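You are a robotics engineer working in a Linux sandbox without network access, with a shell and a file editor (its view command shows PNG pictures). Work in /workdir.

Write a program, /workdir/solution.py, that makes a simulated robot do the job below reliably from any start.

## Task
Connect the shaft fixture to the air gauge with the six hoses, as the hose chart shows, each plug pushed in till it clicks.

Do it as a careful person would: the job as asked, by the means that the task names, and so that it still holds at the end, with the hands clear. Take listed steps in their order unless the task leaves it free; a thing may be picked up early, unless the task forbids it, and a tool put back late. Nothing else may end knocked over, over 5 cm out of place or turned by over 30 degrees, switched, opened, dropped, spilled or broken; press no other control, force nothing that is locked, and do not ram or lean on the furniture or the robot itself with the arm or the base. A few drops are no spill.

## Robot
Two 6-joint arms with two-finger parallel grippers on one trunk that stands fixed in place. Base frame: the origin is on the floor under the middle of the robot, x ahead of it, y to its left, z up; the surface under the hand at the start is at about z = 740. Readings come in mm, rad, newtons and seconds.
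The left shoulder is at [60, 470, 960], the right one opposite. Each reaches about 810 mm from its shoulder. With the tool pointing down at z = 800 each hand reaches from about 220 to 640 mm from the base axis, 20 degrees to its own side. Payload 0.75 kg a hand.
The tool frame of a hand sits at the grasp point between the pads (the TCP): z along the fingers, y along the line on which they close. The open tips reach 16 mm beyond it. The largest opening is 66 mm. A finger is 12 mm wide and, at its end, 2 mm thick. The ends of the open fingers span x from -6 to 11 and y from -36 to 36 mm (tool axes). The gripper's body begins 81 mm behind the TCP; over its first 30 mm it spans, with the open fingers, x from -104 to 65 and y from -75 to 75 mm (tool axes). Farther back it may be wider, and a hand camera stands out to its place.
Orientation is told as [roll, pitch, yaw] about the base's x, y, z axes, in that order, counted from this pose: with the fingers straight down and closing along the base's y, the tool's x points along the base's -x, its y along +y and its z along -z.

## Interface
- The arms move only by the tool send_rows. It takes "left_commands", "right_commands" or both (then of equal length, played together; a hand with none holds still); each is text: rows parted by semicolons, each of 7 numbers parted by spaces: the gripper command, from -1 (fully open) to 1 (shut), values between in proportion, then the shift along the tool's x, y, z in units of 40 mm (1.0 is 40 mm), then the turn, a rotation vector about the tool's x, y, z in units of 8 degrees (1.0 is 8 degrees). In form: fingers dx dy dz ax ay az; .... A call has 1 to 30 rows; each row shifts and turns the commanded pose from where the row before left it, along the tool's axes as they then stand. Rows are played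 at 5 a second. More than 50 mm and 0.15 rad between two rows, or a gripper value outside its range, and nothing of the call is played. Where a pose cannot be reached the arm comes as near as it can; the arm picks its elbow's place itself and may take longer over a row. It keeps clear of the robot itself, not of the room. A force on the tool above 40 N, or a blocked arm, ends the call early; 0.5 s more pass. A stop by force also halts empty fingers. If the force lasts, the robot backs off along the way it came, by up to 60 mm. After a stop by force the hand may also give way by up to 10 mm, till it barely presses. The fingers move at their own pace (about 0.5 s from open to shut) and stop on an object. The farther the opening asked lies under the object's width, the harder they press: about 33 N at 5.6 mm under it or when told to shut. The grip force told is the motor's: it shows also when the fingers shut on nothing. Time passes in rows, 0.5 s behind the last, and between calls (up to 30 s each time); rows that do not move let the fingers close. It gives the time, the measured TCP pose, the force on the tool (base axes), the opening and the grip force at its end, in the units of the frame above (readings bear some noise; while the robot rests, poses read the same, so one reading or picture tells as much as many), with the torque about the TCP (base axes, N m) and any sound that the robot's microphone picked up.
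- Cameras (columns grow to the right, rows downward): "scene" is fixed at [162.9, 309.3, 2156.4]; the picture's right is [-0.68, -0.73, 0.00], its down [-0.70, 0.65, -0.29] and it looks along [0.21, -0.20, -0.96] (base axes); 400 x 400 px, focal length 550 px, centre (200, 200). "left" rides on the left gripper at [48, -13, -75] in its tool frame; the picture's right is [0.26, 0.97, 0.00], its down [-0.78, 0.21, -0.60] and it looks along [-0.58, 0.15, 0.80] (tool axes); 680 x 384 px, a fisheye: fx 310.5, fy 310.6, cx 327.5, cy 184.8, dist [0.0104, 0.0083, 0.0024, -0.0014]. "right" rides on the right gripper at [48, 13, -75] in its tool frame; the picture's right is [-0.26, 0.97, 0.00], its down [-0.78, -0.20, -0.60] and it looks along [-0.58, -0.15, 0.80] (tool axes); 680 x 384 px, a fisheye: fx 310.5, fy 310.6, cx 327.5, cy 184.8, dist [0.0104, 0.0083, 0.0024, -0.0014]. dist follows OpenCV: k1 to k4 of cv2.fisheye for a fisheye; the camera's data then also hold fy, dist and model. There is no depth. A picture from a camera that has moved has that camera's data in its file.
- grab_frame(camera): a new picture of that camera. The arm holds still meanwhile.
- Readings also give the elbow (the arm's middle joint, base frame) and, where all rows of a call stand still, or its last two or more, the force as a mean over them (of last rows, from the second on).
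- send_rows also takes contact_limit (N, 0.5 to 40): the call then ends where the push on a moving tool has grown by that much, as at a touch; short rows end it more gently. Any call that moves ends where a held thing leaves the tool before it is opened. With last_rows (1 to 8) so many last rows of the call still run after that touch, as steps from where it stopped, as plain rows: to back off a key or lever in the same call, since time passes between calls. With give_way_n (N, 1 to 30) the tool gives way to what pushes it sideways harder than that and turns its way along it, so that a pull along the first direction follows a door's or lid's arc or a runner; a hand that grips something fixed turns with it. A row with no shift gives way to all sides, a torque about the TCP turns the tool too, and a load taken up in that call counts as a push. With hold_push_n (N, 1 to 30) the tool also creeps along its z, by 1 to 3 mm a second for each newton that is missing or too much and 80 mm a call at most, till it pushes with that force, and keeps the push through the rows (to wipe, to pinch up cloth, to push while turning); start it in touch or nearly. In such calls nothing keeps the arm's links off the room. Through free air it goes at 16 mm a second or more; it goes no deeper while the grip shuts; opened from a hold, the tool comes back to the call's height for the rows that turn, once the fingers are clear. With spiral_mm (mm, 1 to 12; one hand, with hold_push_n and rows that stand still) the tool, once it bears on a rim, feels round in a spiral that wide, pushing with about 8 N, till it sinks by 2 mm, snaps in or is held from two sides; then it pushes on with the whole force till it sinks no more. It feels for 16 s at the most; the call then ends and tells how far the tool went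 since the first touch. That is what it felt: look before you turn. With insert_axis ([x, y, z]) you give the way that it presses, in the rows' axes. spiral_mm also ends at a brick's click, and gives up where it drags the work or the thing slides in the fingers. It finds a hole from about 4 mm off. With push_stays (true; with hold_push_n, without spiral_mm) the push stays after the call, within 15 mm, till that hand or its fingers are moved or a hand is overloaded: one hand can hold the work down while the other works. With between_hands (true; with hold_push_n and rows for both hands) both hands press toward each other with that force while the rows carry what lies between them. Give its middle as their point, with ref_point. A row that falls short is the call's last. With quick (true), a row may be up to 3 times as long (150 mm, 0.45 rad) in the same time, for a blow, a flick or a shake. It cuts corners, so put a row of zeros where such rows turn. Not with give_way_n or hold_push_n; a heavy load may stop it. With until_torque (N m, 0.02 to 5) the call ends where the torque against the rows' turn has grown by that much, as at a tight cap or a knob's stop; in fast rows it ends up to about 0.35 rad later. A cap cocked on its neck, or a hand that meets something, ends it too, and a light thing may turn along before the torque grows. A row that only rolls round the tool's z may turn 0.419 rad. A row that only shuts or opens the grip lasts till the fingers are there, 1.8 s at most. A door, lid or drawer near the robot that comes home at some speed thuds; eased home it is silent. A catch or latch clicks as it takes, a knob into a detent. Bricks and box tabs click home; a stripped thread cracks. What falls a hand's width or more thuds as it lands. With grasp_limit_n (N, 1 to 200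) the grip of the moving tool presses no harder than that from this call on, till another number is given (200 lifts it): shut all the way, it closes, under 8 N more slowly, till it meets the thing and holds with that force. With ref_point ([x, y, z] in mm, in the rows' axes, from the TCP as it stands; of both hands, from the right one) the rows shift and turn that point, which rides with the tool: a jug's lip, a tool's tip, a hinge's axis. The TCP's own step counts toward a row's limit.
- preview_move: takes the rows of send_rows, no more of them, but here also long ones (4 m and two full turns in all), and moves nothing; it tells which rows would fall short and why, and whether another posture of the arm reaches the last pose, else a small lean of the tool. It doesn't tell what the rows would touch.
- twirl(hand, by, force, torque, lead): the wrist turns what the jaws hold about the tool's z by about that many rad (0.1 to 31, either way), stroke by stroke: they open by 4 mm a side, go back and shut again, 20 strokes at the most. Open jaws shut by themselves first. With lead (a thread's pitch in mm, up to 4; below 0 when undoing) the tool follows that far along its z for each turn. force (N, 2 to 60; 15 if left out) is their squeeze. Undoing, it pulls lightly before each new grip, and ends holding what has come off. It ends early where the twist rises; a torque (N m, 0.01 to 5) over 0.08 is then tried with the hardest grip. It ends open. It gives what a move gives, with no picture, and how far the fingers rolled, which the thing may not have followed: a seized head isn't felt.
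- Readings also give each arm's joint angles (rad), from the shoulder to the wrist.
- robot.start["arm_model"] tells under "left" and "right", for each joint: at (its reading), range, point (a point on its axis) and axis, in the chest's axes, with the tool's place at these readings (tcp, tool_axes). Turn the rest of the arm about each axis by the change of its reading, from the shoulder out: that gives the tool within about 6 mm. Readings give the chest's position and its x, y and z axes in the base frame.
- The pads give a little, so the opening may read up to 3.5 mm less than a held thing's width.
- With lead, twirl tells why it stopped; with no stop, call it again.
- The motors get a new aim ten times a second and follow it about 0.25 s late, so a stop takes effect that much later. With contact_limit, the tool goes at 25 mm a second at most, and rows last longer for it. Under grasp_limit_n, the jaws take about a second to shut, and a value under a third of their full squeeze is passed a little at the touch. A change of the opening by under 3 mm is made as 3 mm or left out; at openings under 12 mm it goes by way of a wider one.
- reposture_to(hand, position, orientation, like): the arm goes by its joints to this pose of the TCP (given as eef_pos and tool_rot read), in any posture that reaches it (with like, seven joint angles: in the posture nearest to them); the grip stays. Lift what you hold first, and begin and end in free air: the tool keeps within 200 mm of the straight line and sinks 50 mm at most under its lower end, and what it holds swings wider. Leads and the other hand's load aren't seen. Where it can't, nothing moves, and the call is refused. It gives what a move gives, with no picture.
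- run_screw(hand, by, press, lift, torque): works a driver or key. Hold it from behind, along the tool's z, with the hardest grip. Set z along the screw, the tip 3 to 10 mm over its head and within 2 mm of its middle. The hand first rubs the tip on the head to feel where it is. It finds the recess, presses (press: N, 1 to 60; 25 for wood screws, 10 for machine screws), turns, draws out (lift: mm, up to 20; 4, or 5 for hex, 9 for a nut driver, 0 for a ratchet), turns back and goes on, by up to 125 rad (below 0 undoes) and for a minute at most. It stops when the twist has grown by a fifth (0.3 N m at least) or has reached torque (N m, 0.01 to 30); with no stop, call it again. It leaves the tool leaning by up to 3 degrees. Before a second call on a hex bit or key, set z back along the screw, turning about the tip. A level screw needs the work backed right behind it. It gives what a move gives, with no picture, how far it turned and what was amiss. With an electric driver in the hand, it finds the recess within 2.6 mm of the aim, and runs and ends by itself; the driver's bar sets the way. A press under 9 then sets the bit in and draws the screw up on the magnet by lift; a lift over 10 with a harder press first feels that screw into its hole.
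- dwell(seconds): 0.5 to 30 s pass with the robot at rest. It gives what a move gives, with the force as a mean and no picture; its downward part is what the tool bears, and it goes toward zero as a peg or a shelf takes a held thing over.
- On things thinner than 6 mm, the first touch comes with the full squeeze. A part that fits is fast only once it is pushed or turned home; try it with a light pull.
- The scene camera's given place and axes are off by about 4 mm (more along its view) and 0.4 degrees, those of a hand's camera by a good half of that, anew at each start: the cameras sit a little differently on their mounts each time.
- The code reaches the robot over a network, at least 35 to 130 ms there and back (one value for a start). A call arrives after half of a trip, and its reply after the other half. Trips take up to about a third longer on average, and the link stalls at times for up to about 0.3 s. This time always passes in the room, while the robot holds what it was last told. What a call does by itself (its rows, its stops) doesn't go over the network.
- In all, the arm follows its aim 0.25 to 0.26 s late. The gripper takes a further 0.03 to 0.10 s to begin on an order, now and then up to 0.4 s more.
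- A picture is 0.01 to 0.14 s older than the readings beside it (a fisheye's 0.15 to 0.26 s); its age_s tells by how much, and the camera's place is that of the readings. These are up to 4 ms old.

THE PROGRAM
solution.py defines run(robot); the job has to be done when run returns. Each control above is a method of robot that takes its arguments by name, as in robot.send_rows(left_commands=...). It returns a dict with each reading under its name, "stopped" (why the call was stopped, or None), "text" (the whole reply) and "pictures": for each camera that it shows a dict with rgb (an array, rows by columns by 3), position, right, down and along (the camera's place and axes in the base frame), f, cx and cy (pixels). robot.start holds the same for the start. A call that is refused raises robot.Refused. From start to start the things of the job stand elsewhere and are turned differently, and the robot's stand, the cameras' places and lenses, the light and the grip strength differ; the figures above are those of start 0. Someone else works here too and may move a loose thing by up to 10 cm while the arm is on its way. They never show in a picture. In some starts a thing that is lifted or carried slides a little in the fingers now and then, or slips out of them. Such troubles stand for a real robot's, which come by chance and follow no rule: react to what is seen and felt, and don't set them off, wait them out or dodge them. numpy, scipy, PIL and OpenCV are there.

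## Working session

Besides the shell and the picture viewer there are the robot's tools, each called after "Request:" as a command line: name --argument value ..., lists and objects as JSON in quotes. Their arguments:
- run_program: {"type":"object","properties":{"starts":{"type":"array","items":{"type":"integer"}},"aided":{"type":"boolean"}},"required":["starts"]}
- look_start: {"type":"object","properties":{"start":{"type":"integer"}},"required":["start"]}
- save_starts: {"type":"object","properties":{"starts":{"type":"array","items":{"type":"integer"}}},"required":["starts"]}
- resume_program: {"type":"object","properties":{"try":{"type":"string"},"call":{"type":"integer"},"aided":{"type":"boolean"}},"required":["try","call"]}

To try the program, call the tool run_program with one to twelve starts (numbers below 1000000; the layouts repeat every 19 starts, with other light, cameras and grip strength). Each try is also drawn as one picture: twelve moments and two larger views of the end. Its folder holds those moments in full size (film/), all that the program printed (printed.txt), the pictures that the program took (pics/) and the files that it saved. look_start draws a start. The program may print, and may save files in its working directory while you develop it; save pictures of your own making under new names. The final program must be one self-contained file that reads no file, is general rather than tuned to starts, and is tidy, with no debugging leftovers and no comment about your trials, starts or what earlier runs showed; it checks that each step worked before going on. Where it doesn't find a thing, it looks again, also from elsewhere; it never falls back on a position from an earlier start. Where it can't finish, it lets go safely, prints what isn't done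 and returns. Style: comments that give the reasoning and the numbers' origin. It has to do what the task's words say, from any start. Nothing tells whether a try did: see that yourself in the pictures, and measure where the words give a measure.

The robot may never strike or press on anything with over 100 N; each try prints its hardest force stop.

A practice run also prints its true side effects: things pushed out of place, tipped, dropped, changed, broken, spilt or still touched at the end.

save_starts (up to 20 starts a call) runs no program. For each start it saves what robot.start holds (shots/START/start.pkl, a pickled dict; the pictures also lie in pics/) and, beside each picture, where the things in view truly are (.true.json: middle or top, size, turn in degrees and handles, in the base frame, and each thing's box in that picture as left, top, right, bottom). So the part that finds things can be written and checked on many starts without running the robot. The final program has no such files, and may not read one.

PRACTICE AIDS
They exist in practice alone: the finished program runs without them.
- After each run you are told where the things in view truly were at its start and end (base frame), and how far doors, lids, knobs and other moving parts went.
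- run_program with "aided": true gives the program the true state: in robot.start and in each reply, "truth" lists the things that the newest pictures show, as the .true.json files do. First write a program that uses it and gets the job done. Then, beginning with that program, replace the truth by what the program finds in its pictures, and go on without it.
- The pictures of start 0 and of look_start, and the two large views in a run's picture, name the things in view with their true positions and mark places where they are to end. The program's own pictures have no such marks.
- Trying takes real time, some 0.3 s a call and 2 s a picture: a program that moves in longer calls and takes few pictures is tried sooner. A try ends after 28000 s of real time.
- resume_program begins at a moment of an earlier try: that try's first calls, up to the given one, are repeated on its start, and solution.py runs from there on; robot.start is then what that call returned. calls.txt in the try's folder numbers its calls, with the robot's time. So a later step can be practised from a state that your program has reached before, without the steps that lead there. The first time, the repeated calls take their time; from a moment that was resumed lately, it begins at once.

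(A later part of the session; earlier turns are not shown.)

```bash
cd /workdir; ls runs/002_start0 runs/002_start0/pics; cut -c1-330 runs/002_start0/printed.txt | head -120; cat runs/002_start0/calls.txt | cut -c1-200 | head -20
```

```text
runs/002_start0:
calls.txt
film
film.png
log.pkl
pics
printed.txt
solution.py

runs/002_start0/pics:
000_left.json
000_left.png
000_right.json
000_right.png
000_scene.json
000_scene.png
002_right.json
002_right.png
004_left.json
004_left.png
007_left.json
007_left.png
009_left.json
009_left.png
035_left.json
035_left.png
038_left.json
038_left.png
040_left.json
040_left.png
044_right.json
044_right.png
046_right.json
046_right.png
049_scene.json
049_scene.png
/workdir/runs/002_start0 ['.link', 'solution.py', 'printed.txt', 'pics'] True 3.13.15 (main, Aug  5 2026, 12:25:43) [GCC 15.3.0]
['Refused', 'start']
MOVE right [ 300. -330. 1000.] [0. 0. 0.] rows 9 real 1.4 clock 2.4 err [0.7 2.8 1.3] [0.17 0.34 0.4 ] [4.6, 4.3, 2.4] None []
clock: 2.4
left_eef_pos: [326.8, 136.8, 984.1]
left_tool_rot: [0.017, 0.012, -0.004]
left_force: [0.9, -0.5, 1.1]
left_mean force: [1.34, -1.21, 0.38]
left_wrist_torque: [0.01, 0.12, 0.0]
left_width: 66.1
left_gripper_force: 0.1
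left_joint angles: [0.897, 0.262, 0.0, 1.478, -0.002, 1.424, 0.894]
left_elbow: [144.0, 364.0, 1234.0]
right_eef_pos: [300.7, -327.2, 1001.3]
right_tool_rot: [0.003, 0.006, 0.007]
right_force: [4.6, 4.3, 2.4]
right_mean force: [4.11, 3.66, 1.58]
right_wrist_torque: [-0.14, 0.04, -0.08]
right_width: 66.1
right_gripper_force: 0.0
right_joint angles: [0.531, -0.236, 0.0, 2.025, 0.007, 1.358, 0.522]
right_elbow: [49.0, -475.9, 1266.1]
right joints allow a turn about the tool's z of: [2.443, -3.491]
chest position: [-0.1, 0.1, 960.2]
chest axes: [[1.0, 0.0, 0.0], [0.0, 1.0, 0.0], [0.0, 0.0, 1.0]]
look 0.89 ['stopped', 'text', 'taken', 'truth', 'pictures'] None
taken
MOVE left [330. 100. 920.] [ 0.  -0.3  0. ] rows 5 real 0.86 clock 4.1 err [1.4 0.6 5.6] [-0.66 -0.23  0.2 ] [0.5, 0.0, 2.0] None []
look 0.98  None
MOVE left [400.  60. 860.] [ 0.  -0.5  0. ] rows 6 real 1.02 clock 5.9 err [-3.   0.2  2.8] [ 0.35  0.17 -0.38] [-3.2, 6.5, 1.2] None []
look 0.92  None
MOVE left [450.  60. 820.] [ 0.  -0.5  0. ] rows 5 real 0.82 clock 7.6 err [-1.3  1.1  2. ] [0.1  0.17 0.17] [-5.8, 6.6, 1.9] None []
look 0.81  None
MOVE left [450.  61. 820.] [ 0.  -0.5  0. ] rows 3 real 0.63 clock 8.8 err [-1.4 -0.8  2. ] [-0.1   0.06  0.  ] [-4.2, 3.6, 1.1] None []
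MOVE left [450.  62. 820.] [ 0.  -0.5  0. ] rows 3 real 0.63 clock 10.0 err [-1.2 -2.6  2.1] [-0.25  0.06 -0.02] [0.4, -2.0, 1.6] None []
MOVE left [450.  63. 820.] [ 0.  -0.5  0. ] rows 3 real 0.63 clock 11.1 err [-1.2 -3.7  1.9] [-0.25  0.06 -0.02] [1.1, -2.1, 1.7] None []
MOVE left [450.  64. 820.] [ 0.  -0.5  0. ] rows 3 real 0.74 clock 12.3 err [-1.2 -2.7  0.1] [-0.1   0.06 -0.11] [1.8, -3.8, 1.4] None []
MOVE left [450.  63. 820.] [ 0.  -0.5  0. ] rows 3 real 0.6 clock 13.5 err [-1.2 -1.7  0.1] [-0.1   0.06 -0.11] [2.0, -3.0, -0.3] None []
MOVE left [450.  62. 820.] [ 0.  -0.5  0. ] rows 3 real 0.63 clock 14.6 err [-1.6 -0.2 -0.1] [ 0.1   0.17 -0.06] [-2.3, 2.9, 1.0] None []
MOVE left [450.  61. 820.] [ 0.  -0.5  0. ] rows 3 real 0.61 clock 15.8 err [-1.5  0.9  0.1] [0.1  0.17 0.05] [-3.5, 4.9, 0.3] None []
MOVE left [450.  60. 820.] [ 0.  -0.5  0. ] rows 3 real 0.64 clock 17.0 err [-1.3  2.1  0.6] [0.15 0.17 0.08] [-4.8, 6.4, 1.3] None []
MOVE left [450.  59. 820.] [ 0.  -0.5  0. ] rows 3 real 0.74 clock 18.1 err [-0.2  1.8  1.4] [0.1  0.06 0.17] [-5.1, 6.5, 1.5] None []
MOVE left [450.  58. 820.] [ 0.  -0.5  0. ] rows 3 real 0.59 clock 19.3 err [-0.2  2.8  1.4] [0.1  0.06 0.17] [-4.8, 7.4, 1.3] None []
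MOVE left [450.  58. 821.] [ 0.  -0.5  0. ] rows 3 real 0.59 clock 20.5 err [-0.1  2.6  0.9] [0.1  0.06 0.23] [-4.8, 5.6, 1.0] None []
MOVE left [450.  58. 822.] [ 0.  -0.5  0. ] rows 3 real 0.6 clock 21.6 err [-0.2  2.8  0.1] [0.1  0.06 0.23] [-3.4, 5.5, 0.8] None []
MOVE left [450.  58. 823.] [ 0.  -0.5  0. ] rows 3 real 0.58 clock 22.8 err [-0.3  3.  -0.8] [0.2  0.11 0.28] [-4.8, 6.3, 0.8] None []
MOVE left [450.  58. 824.] [ 0.  -0.5  0. ] rows 3 real 0.69 clock 24.0 err [-0.5  3.2 -1.9] [0.25 0.23 0.25] [-3.6, 4.3, -0.6] None []
MOVE left [450.  58. 823.] [ 0.  -0.5  0. ] rows 3 real 0.6 clock 25.1 err [-0.5  3.2 -0.9] [0.25 0.23 0.25] [-2.6, 3.4, -0.2] None []
MOVE left [450.  58. 822.] [ 0.  -0.5  0. ] rows 3 real 0.6 clock 26.3 err [0.3 2.2 1. ] [0.15 0.   0.31] [-4.1, 6.8, 1.2] None []
MOVE left [450.  58. 821.] [ 0.  -0.5  0. ] rows 3 real 0.59 clock 27.5 err [0.1 2.4 1.3] [0.15 0.17 0.25] [-4.0, 6.5, 1.9] None []
MOVE left [450.  58. 820.] [ 0.  -0.5  0. ] rows 3 real 0.57 clock 28.6 err [0.2 2.3 1.6] [0.15 0.17 0.25] [-3.0, 5.9, 2.1] None []
MOVE left [450.  58. 819.] [ 0.  -0.5  0. ] rows 3 real 0.78 clock 29.8 err [0.2 2.1 2. ] [0.15 0.17 0.2 ] [-3.9, 5.9, 1.8] None []
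MOVE left [450.  58. 818.] [ 0.  -0.5  0. ] rows 3 real 0.61 clock 31.0 err [-0.1  2.1  2.3] [0.15 0.17 0.2 ] [-3.5, 5.0, 3.1] None []
MOVE left [450.  58. 818.] [ 0.  -0.5  0. ] rows 5 real 0.99 clock 32.9 err [0.5 2.2 1.2] [0.35 0.17 0.36] [-3.5, 5.3, 1.5] None []
look 0.83  None
MOVE left [380.  90. 830.] [ 0.  -0.4  0. ] rows 5 real 0.87 clock 34.6 err [ 2.5  2.6 -5.3] [ 0.9  -0.   -0.14] [4.3, -5.4, -3.1] None []
look 1.05  None
MOVE left [385.  95. 790.] [ 0.  -0.4  0. ] rows 4 real 0.86 clock 36.2 err [-1.4 -3.4  4.5] [-0.26 -0.29 -0.34] [0.5, -1.6, 1.7] None []
look 0.87  None
MOVE left [300. 300. 950.] [0. 0. 0.] rows 12 real 1.57 clock 39.3 err [ 0.  -1.6 -1.3] [-0.17 -0.11  0.23] [4.7, -4.2, 0.1] None []
MOVE right [ 400. -240.  860.] [ 0.  -0.5  0. ] rows 9 real 1.23 clock 41.6 err [-1.5 -2.3  2.5] [ 0.35  0.06 -0.04] [-1.2, -2.5, 2.3] None []
look 1.23  None
MOVE right [ 450. -240.  820.] [ 0.  -0.5  0. ] rows 5 real 1.02 clock 43.3 err [-4.   2.2  1.8] [0.45 0.34 0.02] [-4.4, -3.6, 1.9] None []
look 1.0  None
{'stopped': None, 'text': 'right hand would fall short: row 1 (row 1: joint 2 at its end (1 is at the shoulder); short by 108.0 mm and 0.0 rad; no clear posture reaches the last pose from here)', 'right hand would fall short': 'row 1 (row 1: joint 2 at its end (1 is at the shoulder); short by 108.0 mm and 0.0 rad; no clear postu
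clock: 45.0
left_eef_pos: [300.0, 298.4, 948.7]
left_tool_rot: [-0.003, -0.002, 0.004]
left_force: [3.7, -3.3, -0.2]
left_mean force: [3.86, -3.64, -0.47]
left_wrist_torque: [0.02, -0.06, 0.04]
left_width: 65.8
left_gripper_force: 0.0
left_joint angles: [0.62, -0.136, 0.0, 2.108, 0.002, 1.168, 0.621]
left_elbow: [75.1, 458.9, 1264.9]
right_eef_pos: [446.1, -237.8, 821.8]
right_tool_rot: [0.009, -0.494, -0.004]
right_force: [-5.0, -2.7, 1.9]
right_mean force: [-5.09, -2.74, 1.71]
right_wrist_torque: [0.0, 0.04, -0.14]
right_width: 66.1
right_gripper_force: 0.0
right_joint angles: [0.67, 0.38, 0.0, 2.009, -0.721, 0.45, 1.279]
right_elbow: [191.0, -367.2, 1217.0]
chest position: [-0.1, 0.1, 960.2]
chest axes: [[1.0, 0.0, 0.0], [0.0, 1.0, 0.0], [0.0, 0.0, 1.0]]
look 0.39  None
1 2.4 s send_rows
2 2.5 s grab_frame
3 4.1 s send_rows
4 4.2 s grab_frame
5 5.9 s send_rows
6 6.0 s grab_frame
7 7.6 s send_rows
8 7.6 s grab_frame
9 8.8 s send_rows
10 10.0 s send_rows
11 11.1 s send_rows
12 12.3 s send_rows
13 13.5 s send_rows
14 14.6 s send_rows
15 15.8 s send_rows
16 17.0 s send_rows
17 18.1 s send_rows
18 19.3 s send_rows
19 20.5 s send_rows
20 21.6 s send_rows
```

View /workdir/runs/002_start0/film.png

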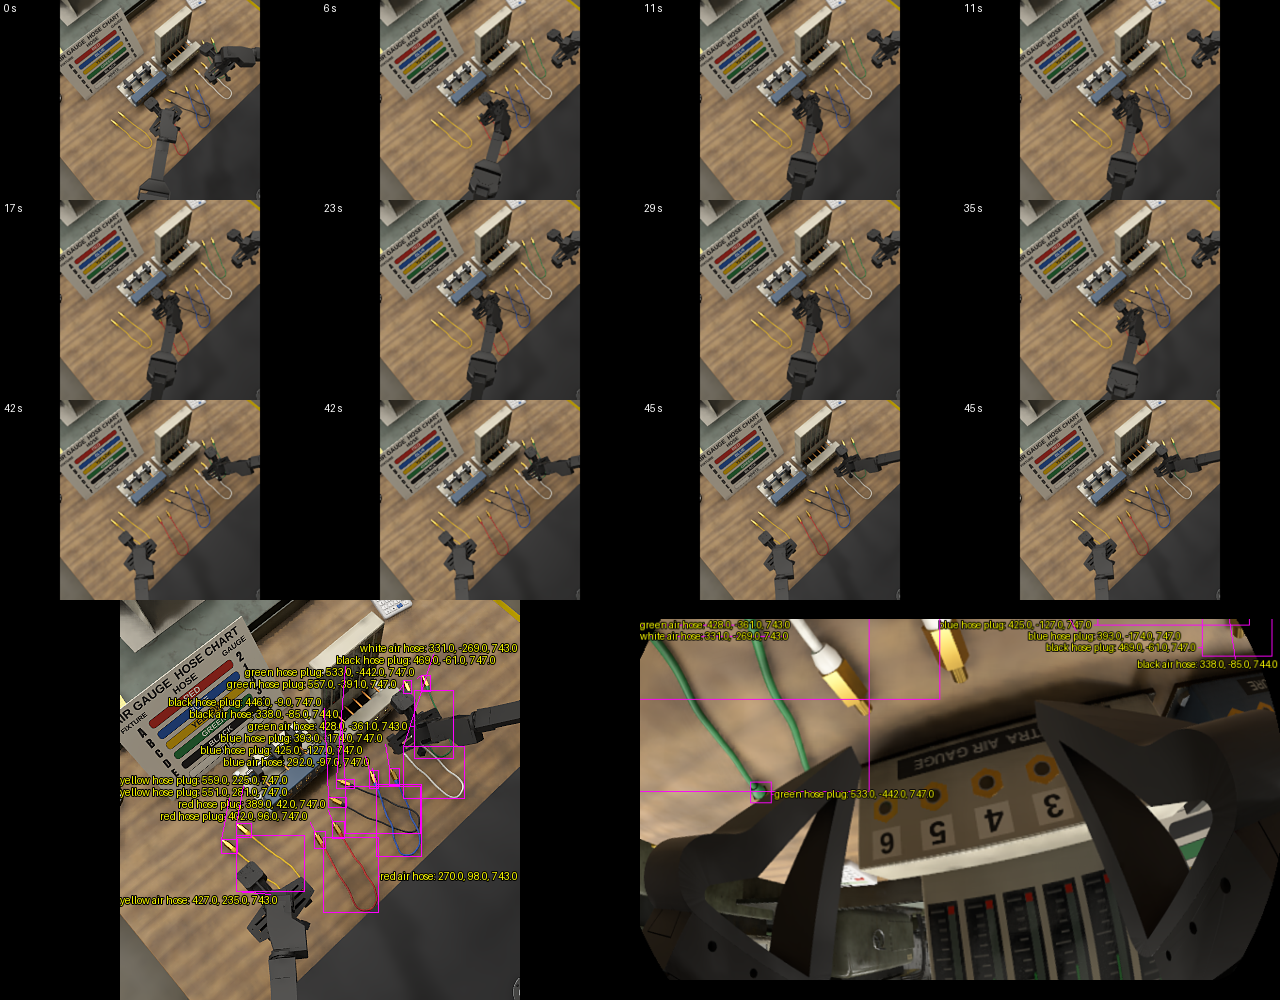

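```bash
cd /workdir; cat > mont.py <<'EOF'
import sys, cv2, numpy as np
def mont(files,out,cols=2,s=1.4,flip=True,crop=None):
    ims=[]
    for f in files:
        a=cv2.imread(f) if isinstance(f,str) else f
        if flip and a.shape[1]==680: a=a[::-1,::-1]
        if crop: a=a[crop[1]:crop[3],crop[0]:crop[2]]
        a=cv2.resize(a,None,fx=s,fy=s,interpolation=cv2.INTER_CUBIC)
        if isinstance(f,str): cv2.putText(a,f.split('/')[-1][:-4],(3,14),0,0.5,(0,255,0),1)
        ims.append(a)
    H=max(a.shape[0] for a in ims); W=max(a.shape[1] for a in ims)
    ims=[cv2.copyMakeBorder(a,0,H-a.shape[0],0,W-a.shape[1],0) for a in ims]
    while len(ims)%cols: ims.append(np.zeros_like(ims[0]))
    cv2.imwrite(out,np.vstack([np.hstack(ims[i:i+cols]) for i in range(0,len(ims),cols)]))
if __name__=='__main__':
    mont(sys.argv[4:],sys.argv[1],int(sys.argv[2]),float(sys.argv[3]))
EOF
cd runs/002_start0/pics; python3 /workdir/mont.py /workdir/v/a.png 2 1.4 004_left.png 007_left.png 009_left.png 035_left.png 038_left.png 040_left.png 044_right.png 046_right.png
```

```text
(no output)
```

View /workdir/v/a.png

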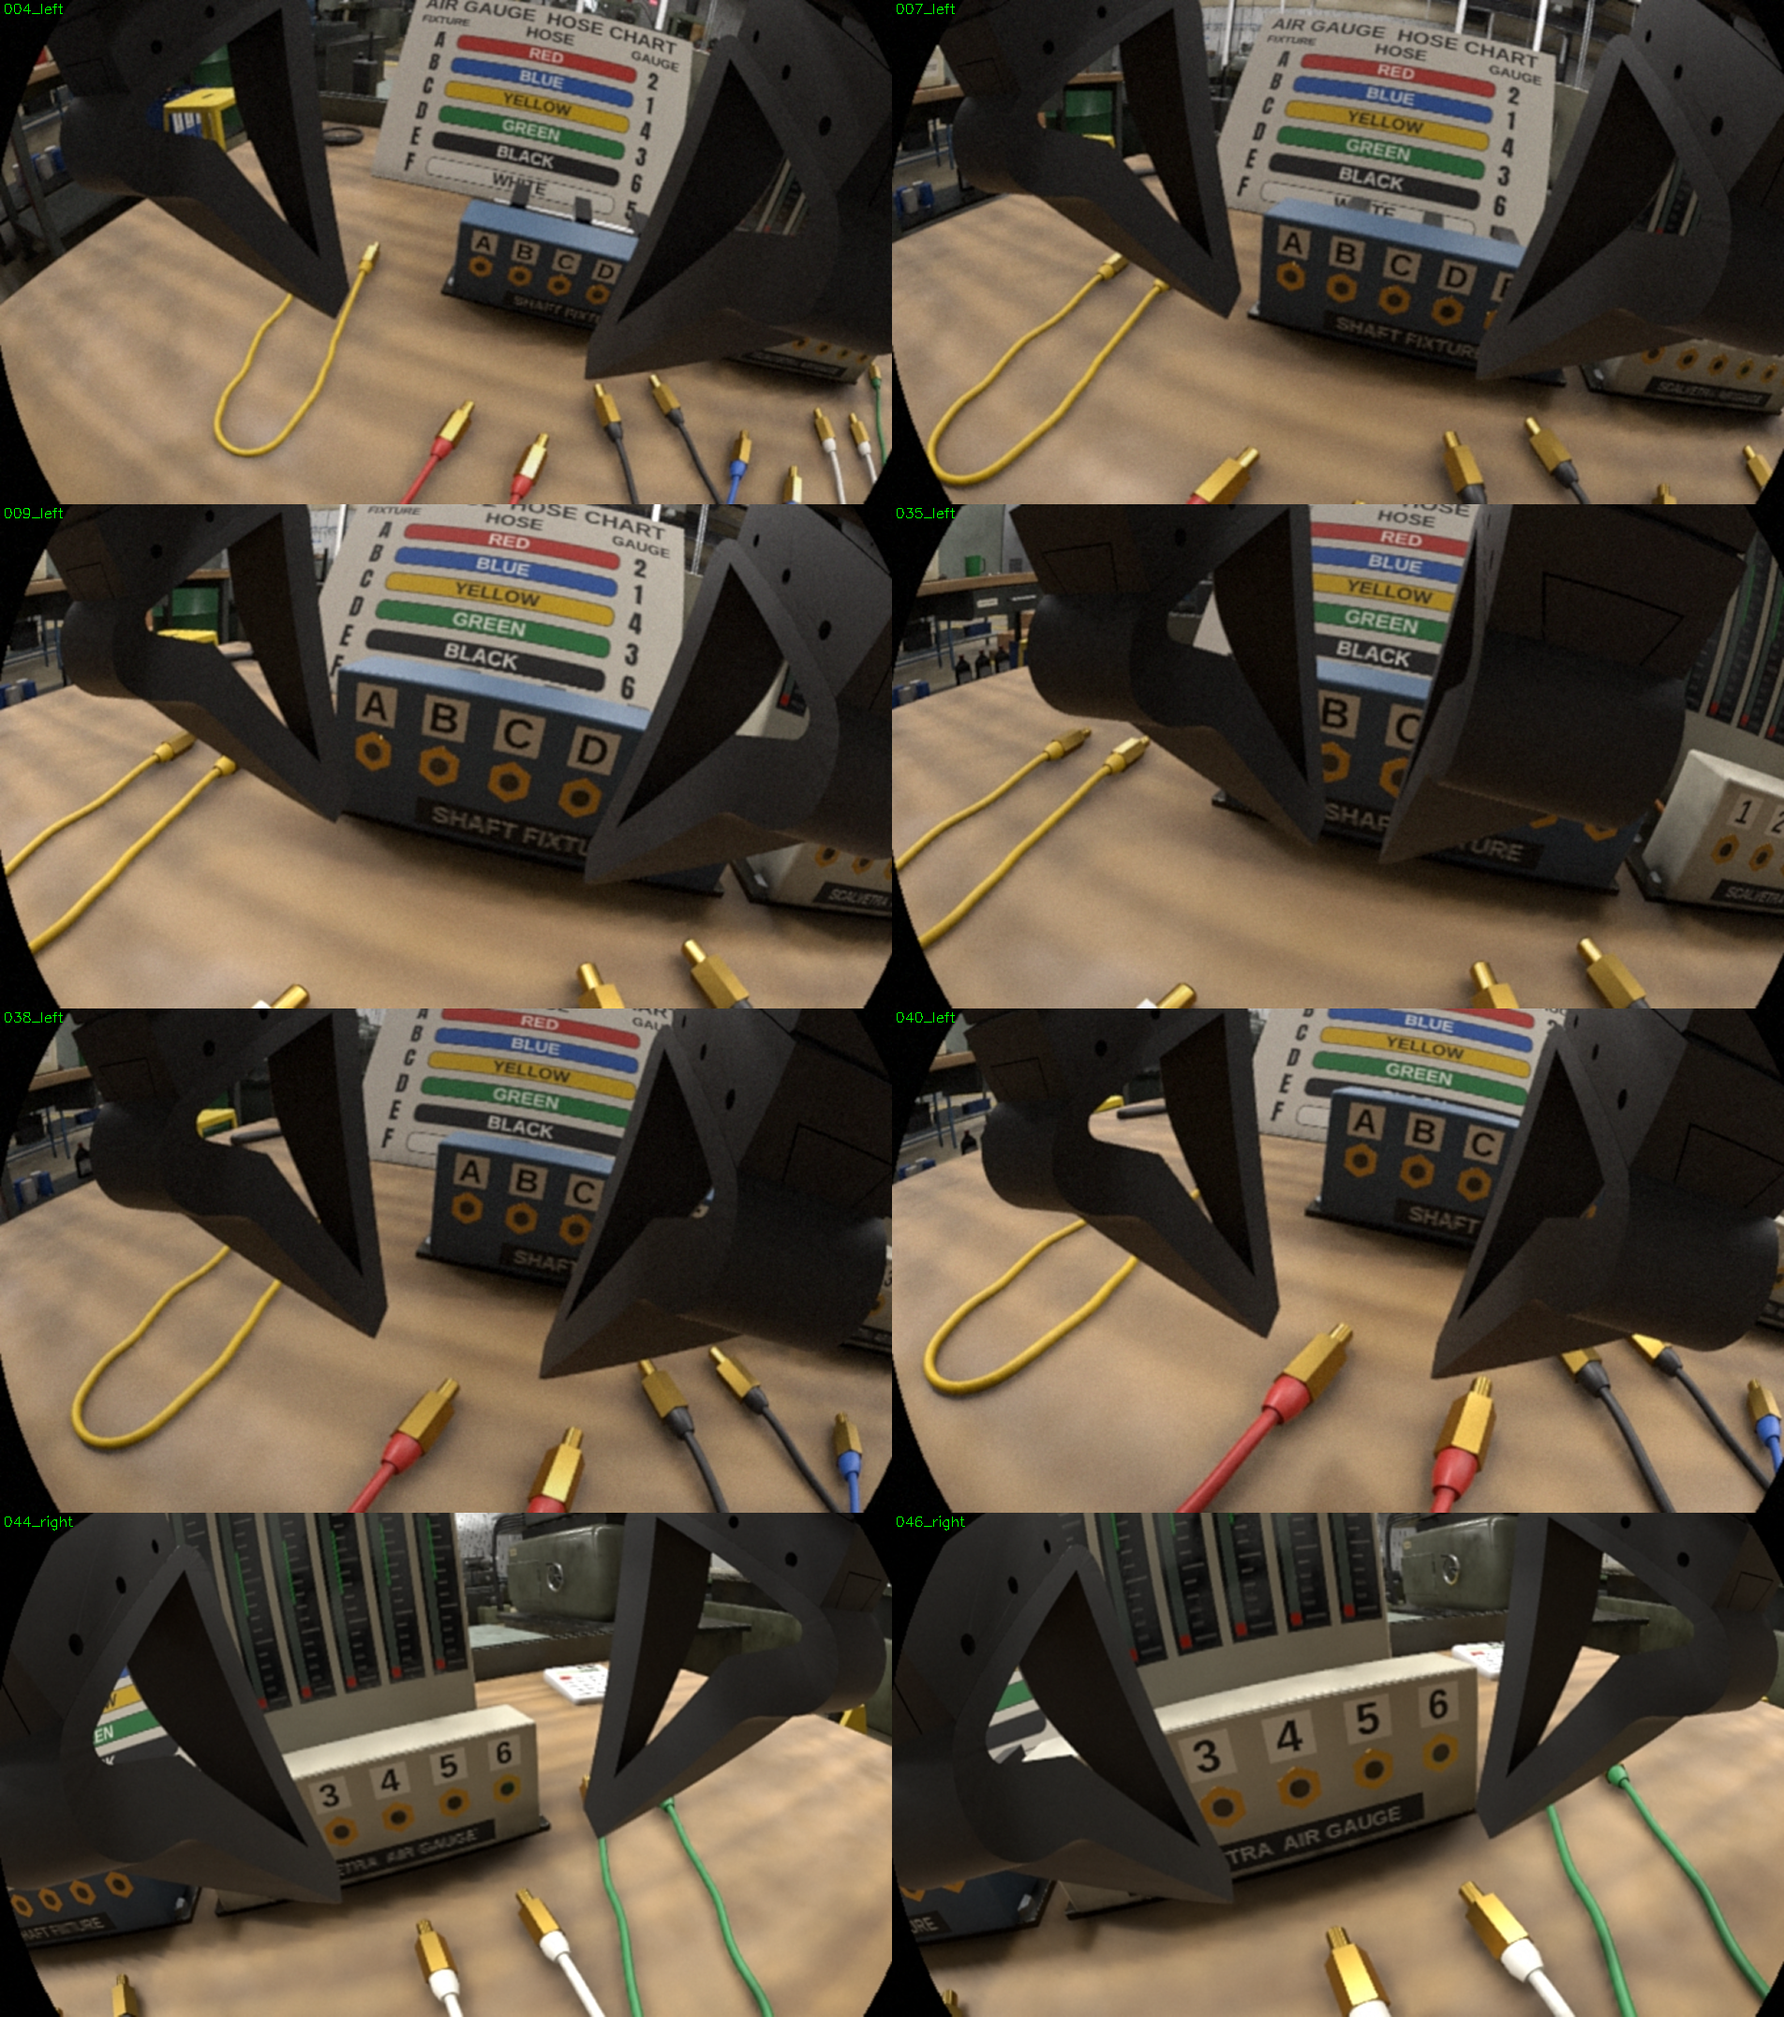

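```bash
cd /workdir; cat > lib0.py <<'EOF'
import numpy as np, cv2, json, pickle
from scipy.spatial.transform import Rotation as Rot
from scipy.optimize import least_squares
def camR(c): 
    R=np.array([c['right'],c['down'],c['along']],float).T
    u,_,v=np.linalg.svd(R); return u@v
def proj(c,P,R=None,p=None):
    R=camR(c) if R is None else R; p=np.array(c['position']) if p is None else p
    q=(np.asarray(P,float)-p)@R
    if 'dist' in c:
        r=np.hypot(q[...,0],q[...,1])+1e-12; t=np.arctan2(r,q[...,2]); k=c['dist']
        d=t*(1+k[0]*t**2+k[1]*t**4+k[2]*t**6+k[3]*t**8)/r
        return np.stack([c['cx']+c['f']*d*q[...,0],c['cy']+c['fy']*d*q[...,1]],-1)
    return np.stack([c['cx']+c['f']*q[...,0]/q[...,2],c['cy']+c['f']*q[...,1]/q[...,2]],-1)
def ray(c,uv):
    uv=np.asarray(uv,float); x=(uv[...,0]-c['cx'])/c['f']; y=(uv[...,1]-c['cy'])/c.get('fy',c['f'])
    if 'dist' in c:
        d=np.hypot(x,y)+1e-12; t=d.copy(); k=c['dist']
        for _ in range(8): t=d/(1+k[0]*t**2+k[1]*t**4+k[2]*t**6+k[3]*t**8)
        return np.stack([np.sin(t)*x/d,np.sin(t)*y/d,np.cos(t)],-1)
    v=np.stack([x,y,np.ones_like(x)],-1); return v/np.linalg.norm(v,axis=-1,keepdims=True)
EOF
python3 -c "
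from lib0 import *
np.set_printoptions(precision=1,suppress=True)
for i in range(19):
  for h in ['left','right']:
    c=json.load(open(f'shots/{i}/pics/000_{h}.json')); T=[t for t in json.load(open(f'shots/{i}/pics/000_{h}.true.json'))['things'] if 'plug' in t['name'] and 'box' in t]
    P=np.array([t['centre'] for t in T]); U=np.array([[(t['box'][0]+t['box'][2])/2,(t['box'][1]+t['box'][3])/2] for t in T])
    R=camR(c); p=np.array(c['position'])
    f=lambda x:np.r_[(proj(c,P,Rot.from_rotvec(x[:3]).as_matrix()@R,p+x[3:])-U).ravel(),x[3:]/20]
    s=least_squares(f,np.zeros(6),loss='soft_l1')
    print(i,h,len(T),'raw',np.abs(proj(c,P)-U).mean(0),'rot',np.degrees(s.x[:3]),'t',s.x[3:],'res',np.abs(s.fun).mean().round(2))
"
```

```text
0 left 9 raw [ 5.9 11.9] rot [-0.7 -2.8  0.7] t [-6.7 -4.7 -2.1] res 2.06
0 right 7 raw [16.2  5.4] rot [-1.2  0.4 -3.3] t [-5.6 -3.3 -4.5] res 1.26
1 left 10 raw [18.5  7.7] rot [-3.7 -2.9  1.6] t [-23.   -6.5  -8.8] res 0.59
1 right 8 raw [4.1 8.3] rot [-0.4  0.8  1.2] t [-2.  -5.4  0.1] res 0.21
2 left 5 raw [11.1 15.1] rot [ 2.7 -4.   0.5] t [-9.1 -0.  -9.8] res 0.5
2 right 5 raw [16.5 12.7] rot [-1.2  1.3 -0.6] t [ -7.5  -9.  -13. ] res 1.18
3 left 10 raw [12.   6.3] rot [-2.8  0.9  1.4] t [-0.6  0.4  4.1] res 1.37
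3 right 7 raw [2.4 8.8] rot [0.7 2.6 0.5] t [ 3.2 -4.6  9. ] res 0.67
4 left 9 raw [ 6.1 11.8] rot [-1.9 -0.8  4. ] t [-3.   8.1 -7.9] res 1.38
4 right 6 raw [9.8 3.2] rot [1.3 1.  1.3] t [4.2 0.7 4.1] res 0.23
5 left 10 raw [1.7 2.8] rot [-0.5 -0.7  0.9] t [-4.2  0.6  2.1] res 0.25
5 right 8 raw [ 7.2 17.2] rot [-1.9 -6.8 -1.4] t [-20.2   5.3 -18. ] res 1.43
6 left 9 raw [ 2.7 10. ] rot [-1.6  1.5  2.8] t [ 0.7  0.7 -2.2] res 1.48
6 right 5 raw [2.8 7.6] rot [ 2.1 -0.9 -2.9] t [-19.4  -0.3  -8.5] res 0.45
7 left 4 raw [ 3.8 11.4] rot [ 0.9 -3.1 -1.2] t [-7.3  5.6 -2.4] res 0.24
7 right 10 raw [6.5 6.4] rot [ 1.1 -0.9  0.2] t [ 3.   0.6 -4.9] res 1.83
8 left 9 raw [14.8  6. ] rot [1.1 3.2 3.3] t [13.9 -0.1  3.2] res 0.41
8 right 10 raw [5.9 8.2] rot [ 2.2  1.6 -2.4] t [ 4.  -3.   2.9] res 1.05
9 left 6 raw [10.   6.9] rot [-2.6 -0.7 -1. ] t [-14.9   5.8  -1.2] res 0.33
9 right 10 raw [14.5  5.2] rot [-3.3 -1.9 -1.1] t [-7.8  6.7 -2.4] res 0.45
10 left 6 raw [3.4 7.7] rot [ 2.6 -1.7 -3.2] t [-1.9 -1.4 -1.9] res 0.35
10 right 8 raw [ 3.2 23. ] rot [-0.4 -3.5 -4.3] t [-1.9  8.6 -6.5] res 0.59
11 left 10 raw [ 8.9 10.8] rot [ 0.5 -5.3 -3.1] t [-11.8  -4.3  -8.1] res 1.16
11 right 9 raw [12.1 17.8] rot [-1.   1.9 -6.9] t [9.6 6.5 3.6] res 1.33
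12 left 7 raw [4.8 5.6] rot [-1.4  0.   2.3] t [-7.8 -3.3  2.3] res 0.68
12 right 5 raw [5.6 2.6] rot [0.7 0.  0.2] t [3.  2.1 7.3] res 0.19
13 left 8 raw [15.5 12.6] rot [ 0.  -3.3 -2.8] t [-0.  -9.  -1.4] res 0.74
13 right 7 raw [2.7 3.7] rot [ 0.9  1.  -1.6] t [-1.5  1.8  5.2] res 0.22
14 left 10 raw [17.9  8.4] rot [-2.7 -1.8  0.5] t [-5.  -5.4  4.8] res 0.9
14 right 10 raw [ 7.9 10.3] rot [ 2.5  4.  -2.9] t [8.2 0.4 9. ] res 0.3
15 left 5 raw [ 7.4 16.7] rot [-1.8  2.7 -0.8] t [ 0.9  0.8 -1.7] res 0.12
15 right 6 raw [11.7  5.9] rot [ 0.4 -2.8  0.7] t [-7.8  9.  -9. ] res 1.51
16 left 10 raw [9.9 4.8] rot [0.3 2.5 1.2] t [5.4 7.8 2.6] res 0.75
16 right 8 raw [ 2.2 14.5] rot [-1.2 -4.   3.2] t [-9.9 -5.5 -7.9] res 1.18
17 left 10 raw [ 8.1 11. ] rot [ 0.2 -4.2 -1. ] t [-12.5  -6.5  -5.2] res 1.11
17 right 6 raw [3.  9.8] rot [ 1.8  2.2 -5.7] t [ 9.9 14.  -2.6] res 1.93
18 left 10 raw [5.3 2.1] rot [ 1.   0.8 -0. ] t [-0.6  0.6  7.1] res 0.52
18 right 10 raw [4.7 4.8] rot [-0.6 -0.4  0.2] t [-10.6  -1.2  -3.4] res 1.21
```

```bash
cd /workdir; cat >> lib0.py <<'EOF'
R0=np.diag([-1.,1,-1])
def rot_of(rpy): return Rot.from_euler('xyz',rpy).as_matrix()@R0
def rpy_of(R): return Rot.from_matrix(R@R0).as_euler('xyz')
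def rv(R): return Rot.from_matrix(R).as_rotvec()
def ex(v): return Rot.from_rotvec(v).as_matrix()
J=[0,1,3,4,5,6]
class Kin:
    def __init__(s,m,chest):
        s.at=np.array(m['at'])[J]; s.pt=np.array(m['point'])[J]+chest; s.ax=np.array(m['axis'])[J]; s.ax/=np.linalg.norm(s.ax,axis=1)[:,None]
        s.p=np.array(m['tcp'])+chest; u,_,v=np.linalg.svd(np.array(m['tool_axes']).T); s.R=u@v; s.lim=np.array(m['range'])[J]
    def fk(s,q):
        R=np.eye(3); t=np.zeros(3); A=[];P=[]
        for i in range(6):
            A.append(R@s.ax[i]); P.append(R@s.pt[i]+t)
            E=ex(s.ax[i]*(q[i]-s.at[i])); t=t+R@(s.pt[i]-E@s.pt[i]); R=R@E
        p=R@s.p+t; A=np.array(A);P=np.array(P)
        return p,R@s.R,np.vstack([np.cross(A,p-P).T,A.T])
EOF
python3 -c "
from lib0 import *
np.set_printoptions(precision=2,suppress=True,linewidth=200)
s=pickle.load(open('shots/0/start.pkl','rb')); L=pickle.load(open('runs/002_start0/log.pkl','rb'))
for h in ['left','right']:
  k=Kin(s['arm_model'][h],np.array([0,0,960.]))
  for r in L[:6]+L[-6:]:
    q=np.array(r[h+'_joint angles'])[J]; p,R,_=k.fk(q)
    print(h,q,p-r[h+'_eef_pos'],np.degrees(rv(R@rot_of(r[h+'_tool_rot']).T)))
print(L[0].keys())
for i in range(19):
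  s=pickle.load(open(f'shots/{i}/start.pkl','rb'))
  k=Kin(s['arm_model']['left'],np.array([0,0,960.])); p,R,_=k.fk(np.zeros(6)); print(i,p,rpy_of(R),np.linalg.norm(np.diff(np.vstack([k.pt,k.p]),axis=0),axis=1))
  c=s['pictures']['left']; Rt=rot_of(s['left_tool_rot']); print('    cam',Rt.T@(c['position']-s['left_eef_pos']),(Rt.T@camR(c)).T.ravel(),c['f'],c['fy'],c['cx'],c['cy'])
"
```

```text
left [ 0.9   0.26  1.48 -0.    1.42  0.89] [-0.38  0.13 -0.03] [ 0.1  -0.01  0.08]
left [ 1.05  0.3   1.66 -0.3   1.04  1.19] [-0.43 -0.4  -0.6 ] [-0.04  0.02 -0.09]
left [ 1.04  0.57  1.49 -0.56  0.89  1.34] [ 0.06  0.05 -0.64] [ 0.04  0.01 -0.  ]
left [ 0.95  0.72  1.36 -0.56  0.83  1.28] [-0.01  0.24 -0.51] [ 0.08 -0.01  0.07]
left [ 0.95  0.72  1.36 -0.56  0.83  1.28] [ 0.29  0.38 -0.41] [0.08 0.04 0.13]
left [ 0.95  0.72  1.36 -0.56  0.83  1.28] [ 0.24  0.6  -0.43] [ 0.09 -0.01  0.07]
left [ 0.95  0.73  1.35 -0.56  0.84  1.28] [ 0.01  0.17 -0.14] [ 0.03  0.   -0.04]
left [ 1.    0.56  1.64 -0.48  0.8   1.31] [ 0.03  0.34 -0.42] [0.07 0.09 0.08]
left [ 0.99  0.61  1.66 -0.53  0.7   1.36] [-0.14 -0.25  0.24] [-0.01 -0.01 -0.1 ]
left [ 0.62 -0.14  2.11  0.    1.17  0.62] [-0.25 -0.05 -0.36] [ 0.03  0.06 -0.09]
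left [ 0.62 -0.14  2.11  0.    1.17  0.62] [-0.25 -0.05 -0.36] [ 0.03  0.06 -0.09]
left [ 0.62 -0.14  2.11  0.    1.17  0.62] [-0.25 -0.05 -0.36] [ 0.03  0.06 -0.09]
right [ 0.53 -0.24  2.02  0.01  1.36  0.52] [-0.21 -0.05 -0.34] [ 0.01  0.07 -0.01]
right [ 0.53 -0.24  2.02  0.01  1.36  0.52] [-0.21 -0.05 -0.34] [ 0.01  0.07 -0.01]
right [ 0.53 -0.24  2.02  0.01  1.36  0.52] [-0.21 -0.05 -0.34] [ 0.01  0.07 -0.01]
right [ 0.53 -0.24  2.02  0.01  1.36  0.52] [-0.21 -0.05 -0.34] [ 0.01  0.07 -0.01]
right [ 0.53 -0.24  2.02  0.01  1.36  0.52] [-0.21 -0.05 -0.34] [ 0.01  0.07 -0.01]
right [ 0.53 -0.24  2.02  0.01  1.36  0.52] [-0.21 -0.05 -0.34] [ 0.01  0.07 -0.01]
right [ 0.53 -0.24  2.02  0.01  1.36  0.52] [-0.21 -0.05 -0.34] [ 0.01  0.07 -0.01]
right [ 0.53 -0.24  2.02  0.01  1.36  0.52] [-0.21 -0.05 -0.34] [ 0.01  0.07 -0.01]
right [ 0.53 -0.24  2.02  0.01  1.36  0.52] [-0.21 -0.05 -0.34] [ 0.01  0.07 -0.01]
right [ 0.53 -0.24  2.02  0.01  1.36  0.52] [-0.21 -0.05 -0.34] [ 0.01  0.07 -0.01]
right [ 0.75  0.19  2.14 -0.68  0.54  1.3 ] [-0.16  0.37 -0.07] [-0.02  0.02 -0.04]
right [ 0.67  0.38  2.01 -0.72  0.45  1.28] [-0.45  0.04 -0.19] [0.04 0.02 0.09]
dict_keys(['stopped', 'text', 'clock', 'left_eef_pos', 'left_tool_rot', 'left_force', 'left_mean force', 'left_wrist_torque', 'left_width', 'left_gripper_force', 'left_joint angles', 'left_elbow', 'right_eef_pos', 'right_tool_rot', 'right_force', 'right_mean force', 'right_wrist_torque', 'right_width', 'right_gripper_force', 'right_joint angles', 'right_elbow', "right joints allow a turn about the tool's z of", 'chest position', 'chest axes', 'truth'])
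0 [ 119.63  469.93 1759.82] [3.14 0.   3.14] [ 48.1  305.86 200.01 100.04 104.73  95.02]
    cam [ 48.27 -12.54 -73.36] [ 0.26  0.97 -0.   -0.77  0.21 -0.6  -0.58  0.15  0.8 ] 310.5 310.6 327.5 184.8
1 [ 119.52  470.02 1759.68] [-3.14  0.    3.14] [ 48.1  305.87 199.97  99.94 104.83  94.92]
    cam [ 48.09 -12.52 -73.37] [ 0.26  0.97 -0.   -0.78  0.2  -0.6  -0.58  0.15  0.8 ] 310.5 310.6 327.5 184.8
2 [ 119.49  470.04 1759.71] [-3.14  0.    3.14] [ 48.1  305.87 199.97  99.98 104.72  95.02]
    cam [ 48.39 -12.65 -73.27] [ 0.25  0.97 -0.   -0.78  0.2  -0.6  -0.58  0.15  0.8 ] 310.5 310.6 327.5 184.8
3 [ 119.5   470.06 1759.76] [-3.14  0.    3.14] [ 48.1  305.87 199.96 100.03 104.73  95.03]
    cam [ 48.01 -12.44 -73.29] [ 0.26  0.97 -0.   -0.78  0.2  -0.6  -0.58  0.15  0.8 ] 310.5 310.6 327.5 184.8
4 [ 119.52  469.98 1759.67] [3.14 0.   3.14] [ 48.1  305.82 200.07  99.97 104.73  94.93]
    cam [ 48.02 -12.55 -73.32] [ 0.25  0.97 -0.   -0.78  0.2  -0.6  -0.58  0.15  0.8 ] 310.5 310.6 327.5 184.8
5 [ 119.57  470.06 1759.66] [-3.14  0.    3.14] [ 48.1  305.84 199.96  99.99 104.72  95.02]
    cam [ 48.19 -12.27 -73.54] [ 0.25  0.97  0.   -0.78  0.2  -0.6  -0.58  0.15  0.8 ] 310.5 310.6 327.5 184.8
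6 [ 119.47  469.98 1759.81] [3.14 0.   3.14] [ 48.1  305.91 200.02  99.98 104.73  95.03]
    cam [ 48.12 -12.37 -73.47] [ 0.26  0.97 -0.   -0.77  0.21 -0.6  -0.58  0.15  0.8 ] 310.5 310.6 327.5 184.8
7 [ 119.61  470.04 1759.78] [-3.14  0.    3.14] [ 48.1  305.87 199.98 100.04 104.73  95.02]
    cam [ 48.44 -12.59 -73.65] [ 0.26  0.97 -0.   -0.78  0.21 -0.6  -0.58  0.15  0.8 ] 310.5 310.6 327.5 184.8
8 [ 119.36  470.04 1759.72] [-3.14  0.    3.14] [ 48.1  305.82 200.01 100.01 104.82  94.92]
    cam [ 48.24 -12.6  -73.45] [ 0.26  0.97  0.   -0.78  0.21 -0.6  -0.58  0.15  0.8 ] 310.5 310.6 327.5 184.8
9 [ 119.47  470.   1759.89] [-3.14  0.    3.14] [ 48.1  305.87 200.11  99.99 104.73  95.02]
    cam [ 47.98 -12.69 -73.68] [ 0.26  0.97 -0.   -0.78  0.21 -0.6  -0.58  0.15  0.8 ] 310.5 310.6 327.5 184.8
10 [ 119.59  470.   1759.79] [3.14 0.   3.14] [ 48.1  305.89 199.96 100.05 104.73  95.03]
    cam [ 48.24 -12.55 -73.48] [ 0.26  0.97 -0.   -0.78  0.21 -0.6  -0.57  0.16  0.8 ] 310.5 310.6 327.5 184.8
11 [ 119.32  469.98 1759.74] [-3.14  0.    3.14] [ 48.1  305.79 200.03 100.   104.73  95.03]
    cam [ 48.22 -12.59 -73.59] [ 0.25  0.97  0.   -0.78  0.2  -0.6  -0.58  0.15  0.8 ] 310.5 310.6 327.5 184.8
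12 [ 119.38  470.02 1759.8 ] [-3.14  0.    3.14] [ 48.1  305.85 200.   100.04 104.83  94.93]
    cam [ 48.19 -12.65 -73.59] [ 0.25  0.97 -0.   -0.78  0.2  -0.6  -0.58  0.15  0.8 ] 310.5 310.6 327.5 184.8
13 [ 119.48  469.95 1759.71] [3.14 0.   3.14] [ 48.   305.91 200.    99.91 104.83  94.92]
    cam [ 47.95 -12.69 -73.53] [ 0.26  0.97 -0.   -0.78  0.2  -0.6  -0.58  0.15  0.8 ] 310.5 310.6 327.5 184.8
14 [ 119.43  469.99 1759.75] [3.14 0.   3.14] [ 48.1  305.9  200.    99.96 104.83  94.93]
    cam [ 48.42 -12.56 -73.  ] [ 0.26  0.97  0.   -0.78  0.21 -0.6  -0.58  0.15  0.8 ] 310.5 310.6 327.5 184.8
15 [ 119.43  469.98 1759.71] [-3.14  0.    3.14] [ 48.   305.84 199.97 100.01 104.73  95.03]
    cam [ 48.19 -12.29 -73.5 ] [ 0.26  0.97 -0.   -0.78  0.21 -0.6  -0.58  0.15  0.8 ] 310.5 310.6 327.5 184.8
16 [ 119.46  470.   1759.8 ] [3.14 0.   3.14] [ 48.   305.9  199.98 100.02 104.83  94.93]
    cam [ 48.41 -12.72 -73.28] [ 0.26  0.97 -0.   -0.77  0.2  -0.6  -0.58  0.15  0.8 ] 310.5 310.6 327.5 184.8
17 [ 119.44  470.   1759.71] [-3.14  0.    3.14] [ 48.   305.85 200.02  99.94 104.73  95.02]
    cam [ 48.25 -12.24 -73.87] [ 0.26  0.97  0.   -0.78  0.21 -0.6  -0.58  0.15  0.8 ] 310.5 310.6 327.5 184.8
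18 [ 119.41  469.97 1759.75] [-3.14  0.    3.14] [ 48.1  305.8  200.03 100.01 104.73  95.02]
    cam [ 48.07 -12.64 -73.36] [ 0.26  0.97 -0.   -0.78  0.2  -0.6  -0.58  0.15  0.8 ] 310.5 310.6 327.5 184.8
```

```bash
cd /workdir; cat >> lib0.py <<'EOF'
def ik(k,p,R,q):
    q=np.array(q,float)
    for i in range(60):
        pp,RR,Jm=k.fk(q); e=np.r_[p-pp,200*rv(R@RR.T)]
        if np.abs(e).max()<0.01: break
        Jm=Jm.copy(); Jm[3:]*=200
        d=np.linalg.solve(Jm.T@Jm+25*np.eye(6),Jm.T@e); q=np.clip(q+d*min(1,0.3/np.abs(d).max()),k.lim[:,0],k.lim[:,1])
    return q,np.abs(e).max()
import time
class Bot:
    def __init__(s,robot):
        s.r=robot; s.last=robot.start; s.log=[]; s.pics=[]
        st=robot.start
        s.st={h:[np.array(st[h+'_eef_pos']),rot_of(st[h+'_tool_rot'])] for h in ('left','right')}
        s.g={'left':-1,'right':-1}
    def move(s,h,p,R=None,g=None,hold=2,step=30,v=True,**kw):
        p0,Ra=s.st[h]; p=np.array(p,float); R=Ra if R is None else R
        g=s.g[h] if g is None else g; s.g[h]=g
        w=rv(Ra.T@R)
        n=int(max(1,np.ceil(np.linalg.norm(p-p0)/step),np.ceil(np.linalg.norm(w)/0.12)))
        rows=[]
        for i in range(n):
            Ri=Ra@ex(w*i/n)
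            d=Ri.T@(p-p0)/n/40
            rows.append(' '.join(f'{x:.5f}' for x in [g,*d,*(np.degrees(w)/n/8)]))
        rows+= [f'{g} 0 0 0 0 0 0']*hold
        r=s.r.send_rows(**{h+'_commands':';'.join(rows)},**kw)
        s.st[h]=[p,R]; s.last=r
        if v: print('MOVE',h,p.round(1),np.degrees(rpy_of(R)).round(1),'t',r['clock'],'err',np.round(np.array(r[h+'_eef_pos'])-p,1),np.round(np.degrees(rv(rot_of(r[h+'_tool_rot'])@R.T)),2),'F',r[h+'_force'],'w',r[h+'_width'],r['stopped'],r.get('sound',''))
        s.log.append({'cmd':(h,p,R),**{k:v for k,v in r.items() if k not in('pictures','truth')}})
        return r
    def look(s,h):
        r=s.r.grab_frame(camera=h); c=r['pictures'][h]
        s.pics.append({'cam':h,**c,'truth':r.get('truth'),'read':{k:v for k,v in s.last.items() if k not in('pictures','truth')},'cmd':s.st.get(h)})
        return s.pics[-1]
    def save(s):
        pickle.dump({'log':s.log,'pics':s.pics,'start':s.r.start},open('log.pkl','wb'))
def tool(pitch,yaw=0,roll=0):
    return Rot.from_euler('ZXY',[yaw,roll,-pitch],degrees=True).as_matrix()@R0
EOF
cat > solution.py <<'EOF'
import sys; sys.path.insert(0,'/workdir')
from lib0 import *
def run(robot):
    b=Bot(robot); rng=np.random.default_rng(0)
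    K={h:Kin(robot.start['arm_model'][h],np.array([0,0,960.])) for h in ('left','right')}
    b.move('right',[280,-400,1000],tool(0))
    for h,sg in (('left',1),('right',-1)):
        q=np.array(robot.start[h+'_joint angles'])[J]; n=0
        while n<36:
            p=np.array([rng.uniform(300,480),sg*rng.uniform(-30,300),rng.choice([rng.uniform(790,840),rng.uniform(790,950)])])
            R=tool(rng.uniform(10,35),rng.uniform(-25,25),rng.uniform(-10,10))
            if p[0]>440 and h=='right' and p[1]>-80: continue
            q1,e=ik(K[h],p,R,q)
            if e>0.1 or q1[2]<0.6 or q1[4]<0.35: continue
            b.move(h,p,R,g=-1,hold=3); b.look(h); n+=1
        for g in (-0.5,0,0.3,0.55,0.8,1):
            b.move(h,[330,sg*330,800],tool(0),g=g,hold=5); b.look(h)
        b.move(h,[280,sg*400,1000],tool(0),g=-1)
    b.look('scene')
    b.save()
EOF
```

```text
(no output)
```

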